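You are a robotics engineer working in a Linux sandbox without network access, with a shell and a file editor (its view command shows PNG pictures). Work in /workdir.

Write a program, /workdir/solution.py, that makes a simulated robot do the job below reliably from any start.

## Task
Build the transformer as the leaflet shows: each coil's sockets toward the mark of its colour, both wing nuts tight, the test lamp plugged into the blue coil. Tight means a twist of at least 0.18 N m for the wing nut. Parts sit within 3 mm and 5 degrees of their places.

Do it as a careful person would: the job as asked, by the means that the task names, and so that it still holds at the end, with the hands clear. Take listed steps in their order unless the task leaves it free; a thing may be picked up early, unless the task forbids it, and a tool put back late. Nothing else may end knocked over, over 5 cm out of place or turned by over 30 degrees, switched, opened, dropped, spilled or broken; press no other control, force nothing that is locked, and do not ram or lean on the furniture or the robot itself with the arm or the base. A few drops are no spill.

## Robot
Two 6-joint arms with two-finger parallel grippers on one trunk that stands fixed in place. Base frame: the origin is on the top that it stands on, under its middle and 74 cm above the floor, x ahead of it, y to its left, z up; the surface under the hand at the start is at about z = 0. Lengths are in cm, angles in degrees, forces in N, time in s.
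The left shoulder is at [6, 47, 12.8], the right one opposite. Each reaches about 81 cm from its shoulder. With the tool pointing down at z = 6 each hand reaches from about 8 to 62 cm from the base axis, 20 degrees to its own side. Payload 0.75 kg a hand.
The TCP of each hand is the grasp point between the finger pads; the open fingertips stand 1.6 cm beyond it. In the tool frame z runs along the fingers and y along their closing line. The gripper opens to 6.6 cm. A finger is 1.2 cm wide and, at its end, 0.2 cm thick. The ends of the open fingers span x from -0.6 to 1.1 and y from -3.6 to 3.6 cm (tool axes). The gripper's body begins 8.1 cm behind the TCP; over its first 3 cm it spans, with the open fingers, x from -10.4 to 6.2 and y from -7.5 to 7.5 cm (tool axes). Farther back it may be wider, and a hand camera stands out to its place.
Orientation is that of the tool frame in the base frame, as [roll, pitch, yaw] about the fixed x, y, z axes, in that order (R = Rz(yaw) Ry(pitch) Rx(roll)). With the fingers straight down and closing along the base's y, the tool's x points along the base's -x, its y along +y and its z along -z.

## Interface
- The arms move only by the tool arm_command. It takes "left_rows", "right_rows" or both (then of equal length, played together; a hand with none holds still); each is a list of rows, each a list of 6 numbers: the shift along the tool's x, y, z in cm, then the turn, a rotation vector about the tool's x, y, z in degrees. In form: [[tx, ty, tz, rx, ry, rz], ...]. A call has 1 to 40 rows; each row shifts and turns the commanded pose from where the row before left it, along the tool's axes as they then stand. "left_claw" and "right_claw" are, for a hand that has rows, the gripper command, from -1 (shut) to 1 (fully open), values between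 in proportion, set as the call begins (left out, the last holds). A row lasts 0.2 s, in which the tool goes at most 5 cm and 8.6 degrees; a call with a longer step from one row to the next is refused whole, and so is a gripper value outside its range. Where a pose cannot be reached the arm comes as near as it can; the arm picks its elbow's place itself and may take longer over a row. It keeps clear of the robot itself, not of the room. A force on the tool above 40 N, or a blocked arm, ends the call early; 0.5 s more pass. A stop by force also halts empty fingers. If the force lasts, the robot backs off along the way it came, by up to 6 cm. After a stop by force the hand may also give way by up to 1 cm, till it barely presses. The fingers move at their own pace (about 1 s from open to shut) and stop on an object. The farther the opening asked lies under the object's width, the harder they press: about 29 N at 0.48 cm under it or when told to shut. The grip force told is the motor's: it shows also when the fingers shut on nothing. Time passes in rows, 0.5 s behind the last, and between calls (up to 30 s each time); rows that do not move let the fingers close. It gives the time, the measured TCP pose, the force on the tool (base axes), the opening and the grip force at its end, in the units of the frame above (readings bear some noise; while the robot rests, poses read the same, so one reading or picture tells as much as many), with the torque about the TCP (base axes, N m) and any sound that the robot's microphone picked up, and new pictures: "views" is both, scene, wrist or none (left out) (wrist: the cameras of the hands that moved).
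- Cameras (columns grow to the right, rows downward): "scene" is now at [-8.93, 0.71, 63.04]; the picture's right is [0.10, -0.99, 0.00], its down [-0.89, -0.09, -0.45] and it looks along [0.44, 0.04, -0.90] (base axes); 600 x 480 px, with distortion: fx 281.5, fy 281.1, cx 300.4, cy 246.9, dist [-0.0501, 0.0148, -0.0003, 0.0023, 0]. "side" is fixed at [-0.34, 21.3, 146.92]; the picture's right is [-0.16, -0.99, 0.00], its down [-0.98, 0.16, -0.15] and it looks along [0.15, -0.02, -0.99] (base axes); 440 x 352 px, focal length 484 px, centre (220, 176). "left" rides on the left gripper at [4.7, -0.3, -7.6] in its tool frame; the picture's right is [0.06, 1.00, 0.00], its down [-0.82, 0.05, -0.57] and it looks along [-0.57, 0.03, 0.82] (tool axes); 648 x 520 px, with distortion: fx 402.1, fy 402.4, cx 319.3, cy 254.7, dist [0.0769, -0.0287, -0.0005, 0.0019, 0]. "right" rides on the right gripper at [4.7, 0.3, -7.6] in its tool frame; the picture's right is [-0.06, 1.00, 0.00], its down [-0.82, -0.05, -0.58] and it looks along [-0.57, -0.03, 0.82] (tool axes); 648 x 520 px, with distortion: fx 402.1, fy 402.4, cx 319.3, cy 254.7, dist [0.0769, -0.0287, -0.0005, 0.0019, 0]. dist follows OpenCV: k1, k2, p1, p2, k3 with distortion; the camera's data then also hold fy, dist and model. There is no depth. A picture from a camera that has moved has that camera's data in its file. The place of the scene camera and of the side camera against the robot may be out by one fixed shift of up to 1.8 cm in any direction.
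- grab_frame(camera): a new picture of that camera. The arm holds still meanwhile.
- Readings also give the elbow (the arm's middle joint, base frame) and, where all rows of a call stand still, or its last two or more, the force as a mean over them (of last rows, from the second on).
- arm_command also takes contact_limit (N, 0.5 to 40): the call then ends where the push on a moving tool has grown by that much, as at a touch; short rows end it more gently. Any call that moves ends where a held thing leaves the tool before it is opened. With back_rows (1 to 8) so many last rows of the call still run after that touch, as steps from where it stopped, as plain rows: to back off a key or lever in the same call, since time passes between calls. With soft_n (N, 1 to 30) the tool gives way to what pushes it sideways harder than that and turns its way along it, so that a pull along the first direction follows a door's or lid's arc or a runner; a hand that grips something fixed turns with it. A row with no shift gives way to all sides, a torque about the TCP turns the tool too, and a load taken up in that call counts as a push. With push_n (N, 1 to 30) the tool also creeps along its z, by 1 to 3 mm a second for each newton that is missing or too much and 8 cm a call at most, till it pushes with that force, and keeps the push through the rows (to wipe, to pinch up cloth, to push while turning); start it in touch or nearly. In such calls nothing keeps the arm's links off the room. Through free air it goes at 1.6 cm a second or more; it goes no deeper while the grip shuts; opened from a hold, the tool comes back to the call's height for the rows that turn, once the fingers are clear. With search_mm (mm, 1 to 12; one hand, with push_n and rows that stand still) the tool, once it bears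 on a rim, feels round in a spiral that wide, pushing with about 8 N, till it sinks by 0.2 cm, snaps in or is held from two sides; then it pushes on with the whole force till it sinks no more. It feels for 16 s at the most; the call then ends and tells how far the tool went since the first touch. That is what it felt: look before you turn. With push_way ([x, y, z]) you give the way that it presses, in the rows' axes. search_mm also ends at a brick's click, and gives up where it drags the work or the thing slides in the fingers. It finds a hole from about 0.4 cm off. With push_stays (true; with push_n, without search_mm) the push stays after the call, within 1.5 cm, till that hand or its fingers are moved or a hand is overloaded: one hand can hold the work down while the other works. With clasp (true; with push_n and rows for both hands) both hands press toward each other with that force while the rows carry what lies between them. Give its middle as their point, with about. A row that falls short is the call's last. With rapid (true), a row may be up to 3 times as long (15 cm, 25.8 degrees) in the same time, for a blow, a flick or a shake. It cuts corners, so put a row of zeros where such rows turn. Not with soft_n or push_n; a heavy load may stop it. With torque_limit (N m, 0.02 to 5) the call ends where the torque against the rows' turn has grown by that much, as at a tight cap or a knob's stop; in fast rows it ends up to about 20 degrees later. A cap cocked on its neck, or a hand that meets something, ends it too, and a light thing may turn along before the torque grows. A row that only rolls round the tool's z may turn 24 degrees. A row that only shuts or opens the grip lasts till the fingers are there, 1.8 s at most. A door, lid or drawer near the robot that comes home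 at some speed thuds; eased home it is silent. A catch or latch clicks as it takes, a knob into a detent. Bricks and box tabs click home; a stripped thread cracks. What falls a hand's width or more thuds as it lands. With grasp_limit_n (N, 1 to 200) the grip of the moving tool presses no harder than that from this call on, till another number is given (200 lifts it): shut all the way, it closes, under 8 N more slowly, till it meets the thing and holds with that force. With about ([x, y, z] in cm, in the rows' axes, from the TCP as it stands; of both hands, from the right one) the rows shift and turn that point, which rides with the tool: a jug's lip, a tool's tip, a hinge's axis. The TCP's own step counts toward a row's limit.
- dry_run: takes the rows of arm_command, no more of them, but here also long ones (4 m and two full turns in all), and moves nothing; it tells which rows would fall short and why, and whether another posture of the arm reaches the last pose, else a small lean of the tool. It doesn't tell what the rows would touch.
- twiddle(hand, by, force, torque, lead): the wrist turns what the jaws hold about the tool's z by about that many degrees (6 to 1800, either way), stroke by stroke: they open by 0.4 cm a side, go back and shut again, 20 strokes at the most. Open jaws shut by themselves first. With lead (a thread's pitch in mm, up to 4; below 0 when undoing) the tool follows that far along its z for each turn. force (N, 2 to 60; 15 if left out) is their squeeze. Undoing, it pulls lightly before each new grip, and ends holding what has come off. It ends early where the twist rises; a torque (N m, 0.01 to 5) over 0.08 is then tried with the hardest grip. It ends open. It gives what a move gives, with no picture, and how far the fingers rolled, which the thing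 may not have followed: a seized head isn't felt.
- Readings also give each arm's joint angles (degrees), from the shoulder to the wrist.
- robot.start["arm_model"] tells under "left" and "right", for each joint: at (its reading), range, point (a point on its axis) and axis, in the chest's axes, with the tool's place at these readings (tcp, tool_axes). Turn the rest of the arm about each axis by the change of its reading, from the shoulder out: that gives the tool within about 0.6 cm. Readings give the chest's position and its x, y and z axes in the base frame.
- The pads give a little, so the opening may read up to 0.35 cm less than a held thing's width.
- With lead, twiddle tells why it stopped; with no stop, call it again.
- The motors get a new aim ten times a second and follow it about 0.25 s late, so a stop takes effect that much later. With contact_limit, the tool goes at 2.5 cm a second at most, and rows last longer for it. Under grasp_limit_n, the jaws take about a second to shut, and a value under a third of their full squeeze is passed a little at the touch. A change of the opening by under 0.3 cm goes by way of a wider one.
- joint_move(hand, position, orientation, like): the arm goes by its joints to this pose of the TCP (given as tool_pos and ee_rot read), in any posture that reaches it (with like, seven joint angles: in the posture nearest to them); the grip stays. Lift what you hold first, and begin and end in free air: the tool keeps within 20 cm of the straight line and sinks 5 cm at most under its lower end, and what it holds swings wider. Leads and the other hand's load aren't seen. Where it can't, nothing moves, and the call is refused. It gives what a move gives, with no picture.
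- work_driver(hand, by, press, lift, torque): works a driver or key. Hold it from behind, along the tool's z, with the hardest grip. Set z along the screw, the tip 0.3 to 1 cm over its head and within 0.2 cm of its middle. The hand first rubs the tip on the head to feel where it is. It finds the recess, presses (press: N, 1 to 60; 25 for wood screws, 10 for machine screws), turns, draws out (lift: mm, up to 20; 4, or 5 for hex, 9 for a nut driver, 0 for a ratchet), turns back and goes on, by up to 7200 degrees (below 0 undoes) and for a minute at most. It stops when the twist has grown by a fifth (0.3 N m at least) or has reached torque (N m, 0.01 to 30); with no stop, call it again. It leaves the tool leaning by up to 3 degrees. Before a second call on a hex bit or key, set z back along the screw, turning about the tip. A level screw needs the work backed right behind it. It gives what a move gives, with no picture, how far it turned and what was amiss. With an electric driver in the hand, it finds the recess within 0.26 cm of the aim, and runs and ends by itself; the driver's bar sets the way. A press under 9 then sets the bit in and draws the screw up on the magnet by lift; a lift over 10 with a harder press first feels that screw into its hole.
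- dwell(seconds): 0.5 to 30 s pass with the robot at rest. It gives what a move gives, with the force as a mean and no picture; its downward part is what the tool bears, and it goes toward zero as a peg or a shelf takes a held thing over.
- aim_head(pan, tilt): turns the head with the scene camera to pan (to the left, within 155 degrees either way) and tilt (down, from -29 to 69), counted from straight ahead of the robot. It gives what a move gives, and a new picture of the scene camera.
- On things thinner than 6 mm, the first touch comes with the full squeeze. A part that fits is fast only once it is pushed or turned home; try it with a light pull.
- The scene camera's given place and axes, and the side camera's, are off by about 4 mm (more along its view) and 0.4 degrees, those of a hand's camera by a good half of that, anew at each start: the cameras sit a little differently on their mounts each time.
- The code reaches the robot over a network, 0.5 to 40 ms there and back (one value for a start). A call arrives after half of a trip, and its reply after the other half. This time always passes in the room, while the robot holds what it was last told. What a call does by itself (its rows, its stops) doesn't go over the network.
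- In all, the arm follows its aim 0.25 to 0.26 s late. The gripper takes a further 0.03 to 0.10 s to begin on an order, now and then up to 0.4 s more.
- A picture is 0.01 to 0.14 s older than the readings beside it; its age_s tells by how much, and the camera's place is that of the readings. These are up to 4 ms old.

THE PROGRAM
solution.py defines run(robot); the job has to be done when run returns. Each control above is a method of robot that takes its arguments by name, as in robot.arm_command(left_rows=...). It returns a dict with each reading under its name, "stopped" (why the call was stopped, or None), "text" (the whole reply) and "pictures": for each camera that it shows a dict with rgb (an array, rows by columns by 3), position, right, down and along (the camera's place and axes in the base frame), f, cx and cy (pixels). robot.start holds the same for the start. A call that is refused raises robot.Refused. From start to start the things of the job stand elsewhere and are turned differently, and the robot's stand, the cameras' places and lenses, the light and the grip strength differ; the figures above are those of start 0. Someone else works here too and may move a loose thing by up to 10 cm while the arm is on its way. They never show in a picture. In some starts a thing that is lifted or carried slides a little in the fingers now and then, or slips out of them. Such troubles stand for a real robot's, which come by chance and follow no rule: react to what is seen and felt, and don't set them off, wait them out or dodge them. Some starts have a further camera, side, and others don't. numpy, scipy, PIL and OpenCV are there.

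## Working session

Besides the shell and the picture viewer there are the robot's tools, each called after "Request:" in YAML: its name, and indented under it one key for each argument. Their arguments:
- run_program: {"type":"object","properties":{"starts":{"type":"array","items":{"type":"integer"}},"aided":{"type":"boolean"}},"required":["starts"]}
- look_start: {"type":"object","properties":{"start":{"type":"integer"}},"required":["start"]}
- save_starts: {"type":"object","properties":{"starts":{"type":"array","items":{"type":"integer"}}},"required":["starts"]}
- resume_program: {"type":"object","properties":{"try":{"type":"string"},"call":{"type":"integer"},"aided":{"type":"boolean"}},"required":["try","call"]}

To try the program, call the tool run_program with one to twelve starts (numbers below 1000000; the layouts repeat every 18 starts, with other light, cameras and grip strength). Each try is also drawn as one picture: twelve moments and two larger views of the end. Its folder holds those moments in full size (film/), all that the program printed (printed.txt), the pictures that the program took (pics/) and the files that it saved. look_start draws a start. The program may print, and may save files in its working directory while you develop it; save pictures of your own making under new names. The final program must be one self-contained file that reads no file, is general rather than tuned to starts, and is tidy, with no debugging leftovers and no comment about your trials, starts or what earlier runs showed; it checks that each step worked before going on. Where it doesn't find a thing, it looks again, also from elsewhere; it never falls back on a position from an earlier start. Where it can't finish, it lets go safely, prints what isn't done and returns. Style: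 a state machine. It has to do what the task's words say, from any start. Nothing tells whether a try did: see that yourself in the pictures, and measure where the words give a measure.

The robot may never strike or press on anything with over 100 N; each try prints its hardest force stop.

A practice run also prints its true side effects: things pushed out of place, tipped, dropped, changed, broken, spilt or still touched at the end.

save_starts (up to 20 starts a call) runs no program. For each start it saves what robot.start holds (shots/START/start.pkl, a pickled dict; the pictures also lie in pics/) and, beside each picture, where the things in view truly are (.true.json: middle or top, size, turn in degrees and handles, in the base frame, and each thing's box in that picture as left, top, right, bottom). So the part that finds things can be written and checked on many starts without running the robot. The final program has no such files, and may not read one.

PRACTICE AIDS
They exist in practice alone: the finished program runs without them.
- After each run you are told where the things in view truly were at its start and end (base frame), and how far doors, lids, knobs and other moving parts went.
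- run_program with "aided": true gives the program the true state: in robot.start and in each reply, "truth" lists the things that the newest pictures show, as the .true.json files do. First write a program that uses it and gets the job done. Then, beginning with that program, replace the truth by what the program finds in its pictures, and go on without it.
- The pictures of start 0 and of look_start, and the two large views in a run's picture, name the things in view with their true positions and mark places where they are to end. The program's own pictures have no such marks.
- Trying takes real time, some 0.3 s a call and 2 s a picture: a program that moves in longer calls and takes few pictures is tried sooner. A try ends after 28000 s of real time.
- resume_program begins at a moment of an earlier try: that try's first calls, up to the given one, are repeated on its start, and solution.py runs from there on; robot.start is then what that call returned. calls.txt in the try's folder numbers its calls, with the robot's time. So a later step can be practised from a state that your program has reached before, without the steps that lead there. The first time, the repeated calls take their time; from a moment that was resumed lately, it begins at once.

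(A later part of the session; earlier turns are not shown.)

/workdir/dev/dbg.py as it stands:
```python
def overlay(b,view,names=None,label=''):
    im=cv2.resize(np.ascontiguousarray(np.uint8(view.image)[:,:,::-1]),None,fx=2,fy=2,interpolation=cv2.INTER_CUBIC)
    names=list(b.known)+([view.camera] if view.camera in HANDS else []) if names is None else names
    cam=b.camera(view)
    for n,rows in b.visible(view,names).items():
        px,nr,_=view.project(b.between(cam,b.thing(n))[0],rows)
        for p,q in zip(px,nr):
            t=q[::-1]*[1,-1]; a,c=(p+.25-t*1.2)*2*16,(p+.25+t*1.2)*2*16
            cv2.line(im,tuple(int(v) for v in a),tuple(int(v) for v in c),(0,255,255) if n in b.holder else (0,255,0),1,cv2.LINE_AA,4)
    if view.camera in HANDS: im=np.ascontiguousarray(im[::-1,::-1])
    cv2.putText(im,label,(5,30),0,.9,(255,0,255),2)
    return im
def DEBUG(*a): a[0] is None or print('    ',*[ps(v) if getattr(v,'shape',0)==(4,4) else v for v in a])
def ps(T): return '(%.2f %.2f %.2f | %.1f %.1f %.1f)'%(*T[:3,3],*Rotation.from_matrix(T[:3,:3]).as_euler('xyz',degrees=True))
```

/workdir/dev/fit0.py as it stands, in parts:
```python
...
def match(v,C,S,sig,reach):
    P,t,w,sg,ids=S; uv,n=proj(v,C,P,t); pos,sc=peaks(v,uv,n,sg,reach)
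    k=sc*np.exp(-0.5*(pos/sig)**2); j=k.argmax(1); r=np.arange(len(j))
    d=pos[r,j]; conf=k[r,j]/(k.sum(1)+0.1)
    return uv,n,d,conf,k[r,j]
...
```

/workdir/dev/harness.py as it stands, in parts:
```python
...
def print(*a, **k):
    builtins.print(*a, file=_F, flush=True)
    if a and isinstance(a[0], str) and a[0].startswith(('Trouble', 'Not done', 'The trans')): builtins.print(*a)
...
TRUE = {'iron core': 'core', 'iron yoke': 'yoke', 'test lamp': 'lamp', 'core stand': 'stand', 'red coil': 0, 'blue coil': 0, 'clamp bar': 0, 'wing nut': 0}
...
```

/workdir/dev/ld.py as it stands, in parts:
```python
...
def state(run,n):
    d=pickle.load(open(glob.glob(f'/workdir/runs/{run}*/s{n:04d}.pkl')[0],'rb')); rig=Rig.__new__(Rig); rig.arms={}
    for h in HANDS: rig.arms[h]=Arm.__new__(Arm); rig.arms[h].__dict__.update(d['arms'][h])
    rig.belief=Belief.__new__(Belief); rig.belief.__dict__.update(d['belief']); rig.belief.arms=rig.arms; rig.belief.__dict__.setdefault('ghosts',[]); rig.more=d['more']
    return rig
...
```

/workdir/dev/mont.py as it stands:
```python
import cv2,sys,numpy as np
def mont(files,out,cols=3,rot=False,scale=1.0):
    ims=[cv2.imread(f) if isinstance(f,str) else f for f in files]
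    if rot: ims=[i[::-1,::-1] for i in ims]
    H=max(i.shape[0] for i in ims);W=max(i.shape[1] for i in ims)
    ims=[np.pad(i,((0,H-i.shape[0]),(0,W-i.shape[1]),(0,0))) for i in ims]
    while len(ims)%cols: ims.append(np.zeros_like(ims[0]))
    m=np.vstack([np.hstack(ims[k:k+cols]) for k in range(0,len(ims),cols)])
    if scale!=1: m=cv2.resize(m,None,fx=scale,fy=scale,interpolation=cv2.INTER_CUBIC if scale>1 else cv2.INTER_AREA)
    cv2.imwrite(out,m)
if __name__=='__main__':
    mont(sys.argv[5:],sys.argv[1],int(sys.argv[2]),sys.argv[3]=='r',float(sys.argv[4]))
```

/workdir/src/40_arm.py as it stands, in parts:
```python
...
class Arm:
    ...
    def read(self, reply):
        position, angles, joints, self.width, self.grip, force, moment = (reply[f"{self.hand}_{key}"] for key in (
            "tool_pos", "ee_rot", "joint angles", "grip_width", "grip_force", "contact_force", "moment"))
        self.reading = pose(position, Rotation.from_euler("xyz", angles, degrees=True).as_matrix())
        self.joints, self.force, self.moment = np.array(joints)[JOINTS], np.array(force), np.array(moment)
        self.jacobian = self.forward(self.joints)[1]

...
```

View /tmp/m.png

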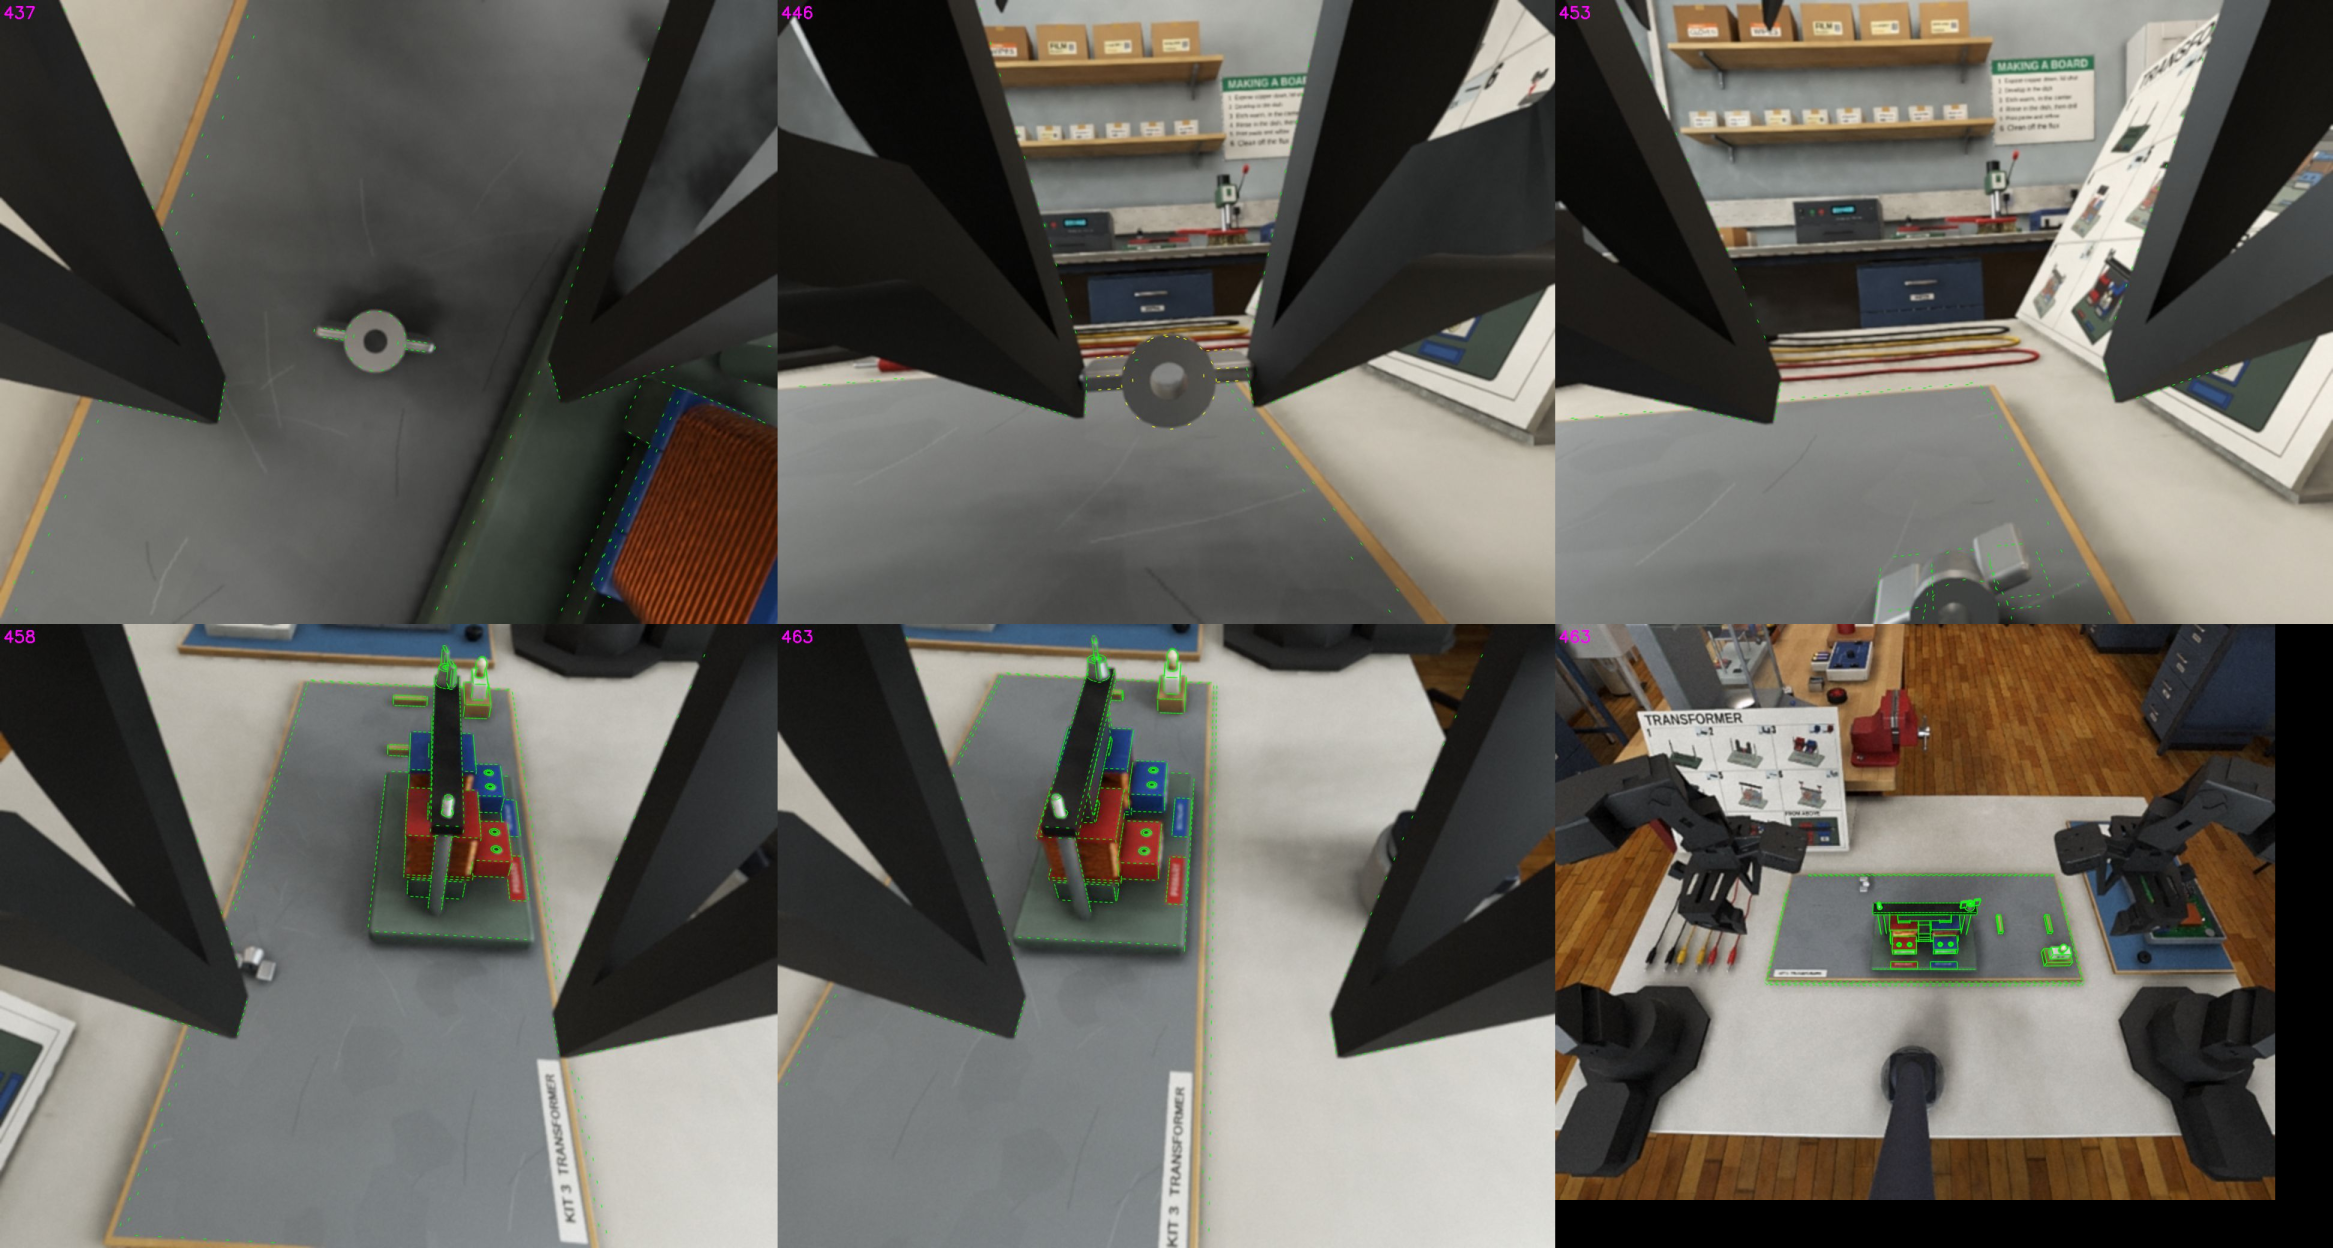

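```bash
cd /workdir; for s in 0 1 5; do echo "=========== $s"; grep -n -E "DROP|Trouble|Not done" runs/022_start$s/dev.txt | cut -c1-130 | head -12; done; for s in 1 5; do n=$(grep -n "DROP yoke" runs/022_start$s/dev.txt | cut -d: -f1); sed -n "$n,+45p" runs/022_start$s/dev.txt | grep -v -E "arm_com|TRUE core stand|support|look " | cut -c1-150 | head -24; done
```

```text
=========== 0
85:Trouble at the red coil: the red coil isn't where it was.
185:DROP blue coil (21.50 7.04 15.59 | 0.2 0.3 -3.4) 9 14
188:Trouble at the blue coil: injected drop.
244:Trouble at the blue coil: the blue coil isn't to be seen.
297:Trouble at the blue coil: the blue coil isn't to be seen.
350:Trouble at the blue coil: the blue coil isn't to be seen.
403:Trouble at the blue coil: the blue coil isn't to be seen.
456:Trouble at the blue coil: the blue coil isn't to be seen.
509:Trouble at the blue coil: the blue coil isn't to be seen.
562:Trouble at the blue coil: the blue coil isn't to be seen.
615:Trouble at the blue coil: the blue coil isn't to be seen.
668:Trouble at the blue coil: the blue coil isn't to be seen.
=========== 1
38:DROP core (35.07 24.39 2.66 | 0.7 1.6 -0.3) 0 28
41:Trouble at the core: injected drop.
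138:DROP red coil (25.40 27.32 4.97 | -0.6 0.5 7.7) 2 14
141:Trouble at the red coil: injected drop.
358:DROP yoke (30.36 -6.94 13.03 | 0.6 0.3 144.0) 9 18
361:Trouble at the yoke: injected drop.
377:Trouble at the yoke: the yoke seems to lie where no grasp takes it to its place.
390:Trouble at the yoke: the yoke seems to lie where no grasp takes it to its place.
402:Trouble at the yoke: the yoke seems to lie where no grasp takes it to its place.
413:Trouble at the yoke: the yoke seems to lie where no grasp takes it to its place.
425:Trouble at the yoke: the yoke seems to lie where no grasp takes it to its place.
443:Trouble at the yoke: the yoke seems to lie where no grasp takes it to its place.
=========== 5
137:DROP red coil (25.68 19.85 7.54 | -0.0 0.1 7.0) 4 14
140:Trouble at the red coil: injected drop.
318:DROP yoke (28.29 -5.35 14.75 | -0.8 -0.5 10.8) 13 17
321:Trouble at the yoke: injected drop.
337:Trouble at the yoke: the yoke seems to lie where no grasp takes it to its place.
350:Trouble at the yoke: the yoke seems to lie where no grasp takes it to its place.
361:Trouble at the yoke: the yoke seems to lie where no grasp takes it to its place.
410:Trouble at the yoke: the yoke seems to lie where no grasp takes it to its place.
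460:Trouble at the yoke: the yoke seems to lie where no grasp takes it to its place.
514:Trouble at the yoke: the yoke isn't to be seen.
568:Trouble at the yoke: the yoke isn't to be seen.
621:Trouble at the yoke: the yoke isn't to be seen.
DROP yoke (30.36 -6.94 13.03 | 0.6 0.3 144.0) 9 18
Trouble at the yoke: injected drop.
   TRUE iron yoke [30.9, -6.5, 3.8] 54.0 0 [2.8, 4.8]
== STATE 186 recover yoke
== STATE 188 survey yoke
   TRUE iron yoke [30.9, -6.5, 3.8] 54.0 0 [2.8, 4.8]
     cand yoke right 0.73 (30.55 -6.72 2.80 | -0.0 0.0 144.1) False
== STATE 193 choose yoke
Trouble at the yoke: the yoke seems to lie where no grasp takes it to its place.
   TRUE iron yoke [30.9, -6.5, 3.8] 54.0 0 [2.8, 4.8]
== STATE 193 recover yoke
== STATE 193 survey yoke
     widened right ['stand'] [0.15 0.77]
     widened left ['stand'] [0.53 0.67]
   TRUE iron yoke [30.9, -6.5, 3.8] 54.0 0 [2.8, 4.8]
     cand yoke right 0.59 (30.56 -6.70 2.80 | -0.0 0.0 144.1) False
== STATE 196 choose yoke
Trouble at the yoke: the yoke seems to lie where no grasp takes it to its place.
   TRUE iron yoke [30.9, -6.5, 3.8] 54.0 0 [2.8, 4.8]
== STATE 196 recover yoke
== STATE 196 survey yoke
     widened right ['stand'] [0.76 0.77]
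   TRUE iron yoke [30.9, -6.5, 3.8] 54.0 0 [2.8, 4.8]
     cand yoke right 0.46 (30.56 -6.69 2.80 | -0.0 0.0 144.2) False
DROP yoke (28.29 -5.35 14.75 | -0.8 -0.5 10.8) 13 17
Trouble at the yoke: injected drop.
   TRUE iron yoke [33.4, -4.6, 2.0] -95.0 180 [1.0, 3.0]
== STATE 173 recover yoke
== STATE 175 survey yoke
   TRUE iron yoke [33.4, -4.6, 2.0] -95.0 180 [1.0, 3.0]
     cand yoke left 0.43 (33.54 -4.55 1.01 | -0.0 0.0 -4.5) False
== STATE 180 choose yoke
Trouble at the yoke: the yoke seems to lie where no grasp takes it to its place.
   TRUE iron yoke [33.4, -4.6, 2.0] -95.0 180 [1.0, 3.0]
== STATE 180 recover yoke
== STATE 180 survey yoke
     widened right ['stand'] [0.12 0.73]
     widened left ['stand'] [0.58 0.67]
   TRUE iron yoke [33.4, -4.6, 2.0] -95.0 180 [1.0, 3.0]
     cand yoke left 0.31 (33.55 -4.54 1.01 | 0.0 0.0 -4.4) False
== STATE 183 choose yoke
Trouble at the yoke: the yoke seems to lie where no grasp takes it to its place.
   TRUE iron yoke [33.4, -4.6, 2.0] -95.0 180 [1.0, 3.0]
== STATE 183 recover yoke
== STATE 183 survey yoke
   TRUE iron yoke [33.4, -4.6, 2.0] -95.0 180 [1.0, 3.0]
     cand yoke left 0.18 (33.55 -4.59 1.01 | -0.0 0.0 -4.5) False
== STATE 186 choose yoke
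```

```bash
cd /workdir; sed -n '365,392p' runs/022_start1/dev.txt | cut -c1-220; cat > /tmp/t.py <<'E'
exec(open('/workdir/dev/ld.py').read())
for n in (188,193,196):
    rig=state('022_start1',n); b=rig.belief
    print(n,np.linalg.eigvalsh(b.cov)[:4]*1e6, np.abs(b.cov-b.cov.T).max(), b.value['right','joints'], b.value['right','residue'], b.value['scene'], ps(b['stand']))
E
OPENBLAS_NUM_THREADS=1 python /tmp/t.py
```

```text
  #187 310s arm_com r p[29.66, -4.11, 16.4] F[-5.7, -9.5, -2.6] M[0.17, -0.07, -0.04] w2.99 g0 
  #188 312s arm_com r p[29.7, -3.93, 21.03] F[-4.7, -10.5, -4.4] M[0.21, -0.06, 0.03] w2.99 g0 
== STATE 188 survey yoke
  #189 314s arm_com l p[29.07, 30.02, 23.6] F[-3.5, 3.6, -3.2] M[-0.05, 0.02, -0.02] w6.55 g0 
  #190 316s arm_com r p[29.04, -23.48, 23.54] F[5.1, 4.3, 2.3] M[0.07, -0.18, -0.02] w6.61 g0 
  #193 look scene stand 0.71/237 lamp holder 0.72/35 red coil 0.71/160 blue coil 0.71/173 clamp bar 0.67/102 core 0.70/45 lamp 0.74/64 first nut 0.58/78 second nut 0.61/77
  #193 look right stand 0.78/198 lamp holder 0.70/36 red coil 0.89/129 blue coil 0.90/138 clamp bar 0.74/100 core 0.79/30 lamp 0.77/60 first nut 0.81/69 second nut 0.79/59
  #193 look left stand 0.65/200 lamp holder 0.61/30 red coil 0.80/134 blue coil 0.76/130 clamp bar 0.56/94 core 0.66/35 lamp 0.60/51 first nut 0.59/65 second nut 0.64/61
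   TRUE iron yoke [30.9, -6.5, 3.8] 54.0 0 [2.8, 4.8]
     support {'stand': 0.6, 'lamp holder': 0.35, 'red coil': 1.18, 'blue coil': 1.2, 'clamp bar': 0.75, 'core': 0.28, 'lamp': 0.89, 'first nut': 0.7, 'second nut': 0.69} 
     cand yoke right 0.73 (30.55 -6.72 2.80 | -0.0 0.0 144.1) False
== STATE 193 choose yoke
Trouble at the yoke: the yoke seems to lie where no grasp takes it to its place.
   TRUE iron yoke [30.9, -6.5, 3.8] 54.0 0 [2.8, 4.8]
== STATE 193 recover yoke
== STATE 193 survey yoke
  #196 look scene stand 0.72/234 lamp holder 0.69/35 red coil 0.71/160 blue coil 0.72/173 clamp bar 0.68/102 core 0.69/45 lamp 0.73/64 first nut 0.57/78 second nut 0.61/77
     widened right ['stand'] [0.15 0.77]
  #196 look right stand 0.78/198 lamp holder 0.71/38 red coil 0.90/129 blue coil 0.89/138 clamp bar 0.73/100 core 0.78/33 lamp 0.72/60 first nut 0.79/69 second nut 0.78/62
     widened left ['stand'] [0.53 0.67]
  #196 look left stand 0.65/199 lamp holder 0.62/30 red coil 0.82/134 blue coil 0.76/130 clamp bar 0.56/94 core 0.65/33 lamp 0.65/51 first nut 0.57/66 second nut 0.60/61
   TRUE iron yoke [30.9, -6.5, 3.8] 54.0 0 [2.8, 4.8]
     support {'stand': 0.61, 'lamp holder': 0.35, 'red coil': 1.21, 'blue coil': 1.2, 'clamp bar': 0.75, 'core': 0.28, 'lamp': 0.87, 'first nut': 0.66, 'second nut': 0.67} 
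     cand yoke right 0.59 (30.56 -6.70 2.80 | -0.0 0.0 144.1) False
== STATE 196 choose yoke
Trouble at the yoke: the yoke seems to lie where no grasp takes it to its place.
   TRUE iron yoke [30.9, -6.5, 3.8] 54.0 0 [2.8, 4.8]
== STATE 196 recover yoke
188 [22.72 26.34 27.26 33.4 ] 5.551115123125783e-17 [ 0.13  0.11 -0.26 -1.34  1.88  2.98] [ 0.   -0.    0.   -0.    0.01  0.  ] [-0.53 -0.18  0.71 -0.45 -0.09 -0.77] (26.39 2.72 2.80 | 0.1 -0.1 -0.4)
193 [ 8.03  9.17  9.45 10.73] 0.0 [ 0.12  0.11 -0.24 -1.36  1.84  2.95] [ 0.02  0.02 -0.03  0.01 -0.05  0.04] [-0.53 -0.2   0.69 -0.42 -0.12 -0.82] (26.34 2.77 2.80 | 0.1 -0.1 -0.3)
196 [ 9.06 10.7  13.62 15.29] 0.0 [ 0.1   0.12 -0.25 -1.36  1.84  2.92] [-0.12 -0.13 -0.01 -0.04  0.07  0.05] [-0.53 -0.2   0.68 -0.42 -0.13 -0.82] (26.33 2.83 2.80 | 0.1 -0.1 -0.2)
```

```bash
cd /workdir; cat /tmp/plantest.py; cat dev/dbg.py; grep -n "STATE.*choose" runs/019_start6/dev.txt | tr '\n' ' '
```

```text
exec(open('/workdir/dev/ld.py').read())
import re
DEBUG=lambda *a:None
def job_at(run,name):
    txt=open(glob.glob(f'/workdir/runs/{run}*')[0]+'/dev.txt').read()
    n=int(re.search(r'== STATE (\d+) pick '+name,txt)[1]); rig=state(run,n)
    job=Job.__new__(Job); job.__dict__.update(rig.more['job']); job.rig=rig; job.belief=rig.belief; job.planner=Planner(rig); return job
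rng=np.random.default_rng(int(sys.argv[1]))
for name in sys.argv[2:]:
  for ai,att in enumerate(attitudes(name)):
    for rep in range(3):
        job=job_at(['019_start6','019_start0','019_start19'][rep],name); B=job.belief; P=job.planner
        while 1:
            T=pose([rng.uniform(-10,10),rng.uniform(-22,22),0],rot(Z,rng.uniform(0,360)))@att
            if P.clearance(SHAPES[name].boxes,B['board']@T,[name])>0.7: break
        B.mount(name,'board',T,FRESH); s='%s att%d (%.0f %.0f y%.0f):'%(name,ai,*T[:2,3],yaw_of(T))
        for k in range(6):
            t=time.process_time()
            try: g=P.next_grasp(name,job.seat(name))
            except Trouble as e: s+=' FAIL %.0fs'%(time.process_time()-t); break
            lean=lambda T:np.degrees(np.arccos(-T[2,2]))
            s+=' [%s %s %.0f/%.0f ->%s %.0f %.0fs]'%(g.hand[0],'XYZ'[np.argmax(g.handle.axis)],lean(B[name]@g.tool),lean(P.goal(g.seat)@g.tool),g.seat.base,tilt_of(g.seat.place),time.process_time()-t)
            if g.seat.base!='board': break
            T=g.seat.place
            for i,j in ((1,0),) if 'nut' in name else ((1,0),) if name=='lamp' else ():
                A=attitudes(name)
                if abs(abs(T[2,:3]@A[i][2,:3])-1)<1e-3 or abs(abs((T@turned(180))[2,:3]@A[i][2,:3])-1)<1e-3:
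                    up=T[2,:3]; tgt=min([A[j][2,:3],(A[j]@turned(180))[2,:3]],key=lambda u:-u@up)
                    ax=np.cross(tgt,up); R=T[:3,:3]@rot(unit(ax),np.degrees(np.arcsin(norm(ax))))
                    T=pose([*T[:2,3],A[j][2,3]],R)
            B.mount(name,'board',T,FRESH)
        print(s,flush=True)
def overlay(b,view,names=None,label=''):
    im=cv2.resize(np.ascontiguousarray(np.uint8(view.image)[:,:,::-1]),None,fx=2,fy=2,interpolation=cv2.INTER_CUBIC)
    names=list(b.known)+([view.camera] if view.camera in HANDS else []) if names is None else names
    cam=b.camera(view)
    for n,rows in b.visible(view,names).items():
        px,nr,_=view.project(b.between(cam,b.thing(n))[0],rows)
        for p,q in zip(px,nr):
            t=q[::-1]*[1,-1]; a,c=(p+.25-t*1.2)*2*16,(p+.25+t*1.2)*2*16
            cv2.line(im,tuple(int(v) for v in a),tuple(int(v) for v in c),(0,255,255) if n in b.holder else (0,255,0),1,cv2.LINE_AA,4)
    if view.camera in HANDS: im=np.ascontiguousarray(im[::-1,::-1])
    cv2.putText(im,label,(5,30),0,.9,(255,0,255),2)
    return im
def DEBUG(*a): a[0] is None or print('    ',*[ps(v) if getattr(v,'shape',0)==(4,4) else v for v in a])
def ps(T): return '(%.2f %.2f %.2f | %.1f %.1f %.1f)'%(*T[:3,3],*Rotation.from_matrix(T[:3,:3]).as_euler('xyz',degrees=True))
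19:== STATE 9 choose core 68:== STATE 36 choose core 72:== STATE 36 choose core 172:== STATE 89 choose red coil 176:== STATE 89 choose red coil 250:== STATE 130 choose blue coil 254:== STATE 130 choose blue coil 306:== STATE 162 choose yoke 310:== STATE 162 choose yoke 365:== STATE 195 choose clamp bar 369:== STATE 195 choose clamp bar 516:== STATE 299 choose first nut 525:== STATE 304 choose second nut 569:== STATE 331 choose second nut 608:== STATE 351 choose second nut 769:== STATE 465 choose second nut 833:== STATE 502 choose lamp 
```

```bash
cd /workdir; for f in runs/*/dev.txt; do awk -v f=$f '/STATE.*survey|STATE.*recover/{on=1} /STATE.*(pick|choose)/{on=0} on&&/TRUE/&&!/stand/{print f, $0}' $f; done | sed 's/runs.//; s/.dev.txt//' | awk '!s[$0]++' | python3 -c "
import sys,re
seen=set()
for l in sys.stdin:
    m=re.match(r'(\S+)\s+TRUE (.*?) \[(.*?)\] (\S+) (\S+) \[(.*?)\]',l)
    run,name,c,yaw,tilt,ft=m.groups(); c=[float(x) for x in c.split(',')]
    k=(run,name,round(c[0]/2),round(c[1]/2),round(float(tilt)/10))
    if k in seen or (float(tilt)<3 and float(ft.split(',')[0]) in (1.0,12.2)): continue
    seen.add(k); print(name,run,c,yaw,'tilt',tilt,ft)
" | sort | head -70
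```

```text
blue coil 015_start3 [25.4, -5.6, 13.5] -90.0 tilt 3 11.3, 15.8
blue coil 022_start0 [20.3, 6.7, 11.1] -94.0 tilt 0 9.0, 13.2
clamp bar 022_start6 [28.9, -18.9, 2.4] -56.0 tilt 7 1.0, 3.7
iron core 018_start0 [21.7, 3.1, 10.3] -89.0 tilt 11 6.3, 14.2
iron core 018_start0 [30.9, 3.1, 4.8] -91.0 tilt 13 1.0, 8.7
iron core 022_start1 [35.5, 25.5, 4.7] -89.0 tilt 3 1.0, 8.4
iron yoke 022_start1 [30.9, -6.5, 3.8] 54.0 tilt 0 2.8, 4.8
iron yoke 022_start5 [33.4, -4.6, 2.0] -95.0 tilt 180 1.0, 3.0
red coil 018_start0 [19.9, 6.3, 14.2] -90.0 tilt 1 12.1, 16.4
red coil 018_start0 [28.3, 6.8, 4.7] -179.0 tilt 9 2.2, 7.2
red coil 018_start0 [28.8, 6.8, 4.1] -180.0 tilt 27 1.0, 7.1
test lamp 021_start6 [27.3, -25.0, 1.9] 65.0 tilt 90 1.0, 2.7
test lamp 022_start2 [26.1, -20.5, 1.9] 43.0 tilt 90 1.0, 2.7
test lamp 022_start4 [3.4, -4.9, 1.8] 14.0 tilt 90 0.0, 3.6
test lamp 022_start4 [37.1, -24.5, 1.9] 92.0 tilt 90 1.0, 2.7
wing nut 015_start3 [20.8, -16.1, 15.7] -160.0 tilt 1 14.6, 16.7
wing nut 015_start3 [20.8, -17.2, 4.3] 180.0 tilt 0 3.3, 5.3
wing nut 015_start3 [21.1, -17.3, 15.2] 179.0 tilt 0 14.2, 16.3
wing nut 016_start3 [26.7, 5.7, 15.6] -134.0 tilt 1 14.6, 16.6
wing nut 018_start5 [21.1, -16.0, 4.5] -159.0 tilt 0 3.5, 5.6
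wing nut 018_start6 [20.7, -16.2, 4.5] -160.0 tilt 0 3.5, 5.5
wing nut 018_start7 [21.0, -15.9, 4.8] -160.0 tilt 1 3.7, 5.8
wing nut 018_start8 [20.9, -16.0, 4.8] -160.0 tilt 1 3.8, 5.9
wing nut 022_start2 [25.0, -11.6, 13.8] -101.0 tilt 0 12.8, 14.8
wing nut 022_start6 [36.2, -6.4, 2.0] 14.0 tilt 180 1.0, 3.0
wing nut 022_start6 [39.9, 10.8, 1.8] 179.0 tilt 90 0.4, 3.1
```

```bash
cd /workdir; grep -n -E "def ease|BUMP|SNAG|strayed" src/*.py; diff -rq src /tmp/src_021; cp -r src /tmp/src_023a; echo saved
```

```text
src/40_arm.py:218:    def ease(self, hand):
src/60_hand.py:4:BUMP, FIRST_TWIST, SNAG, TIGHT = 16, 0.14, 0.2, 0.42
src/60_hand.py:45:        rig.go(hand, raised(belief[name] @ grasp.tool, 0.5), stride=0.5, contact_limit=BUMP)
src/60_hand.py:198:        rig.roll(hand, degrees, 23, torque_limit=SNAG)
src/60_hand.py:202:            raise Trouble(f"the hand has strayed from the {name}")
Files src/10_shapes.py and /tmp/src_021/10_shapes.py differ
Files src/30_belief.py and /tmp/src_021/30_belief.py differ
Files src/40_arm.py and /tmp/src_021/40_arm.py differ
Files src/60_hand.py and /tmp/src_021/60_hand.py differ
saved
```

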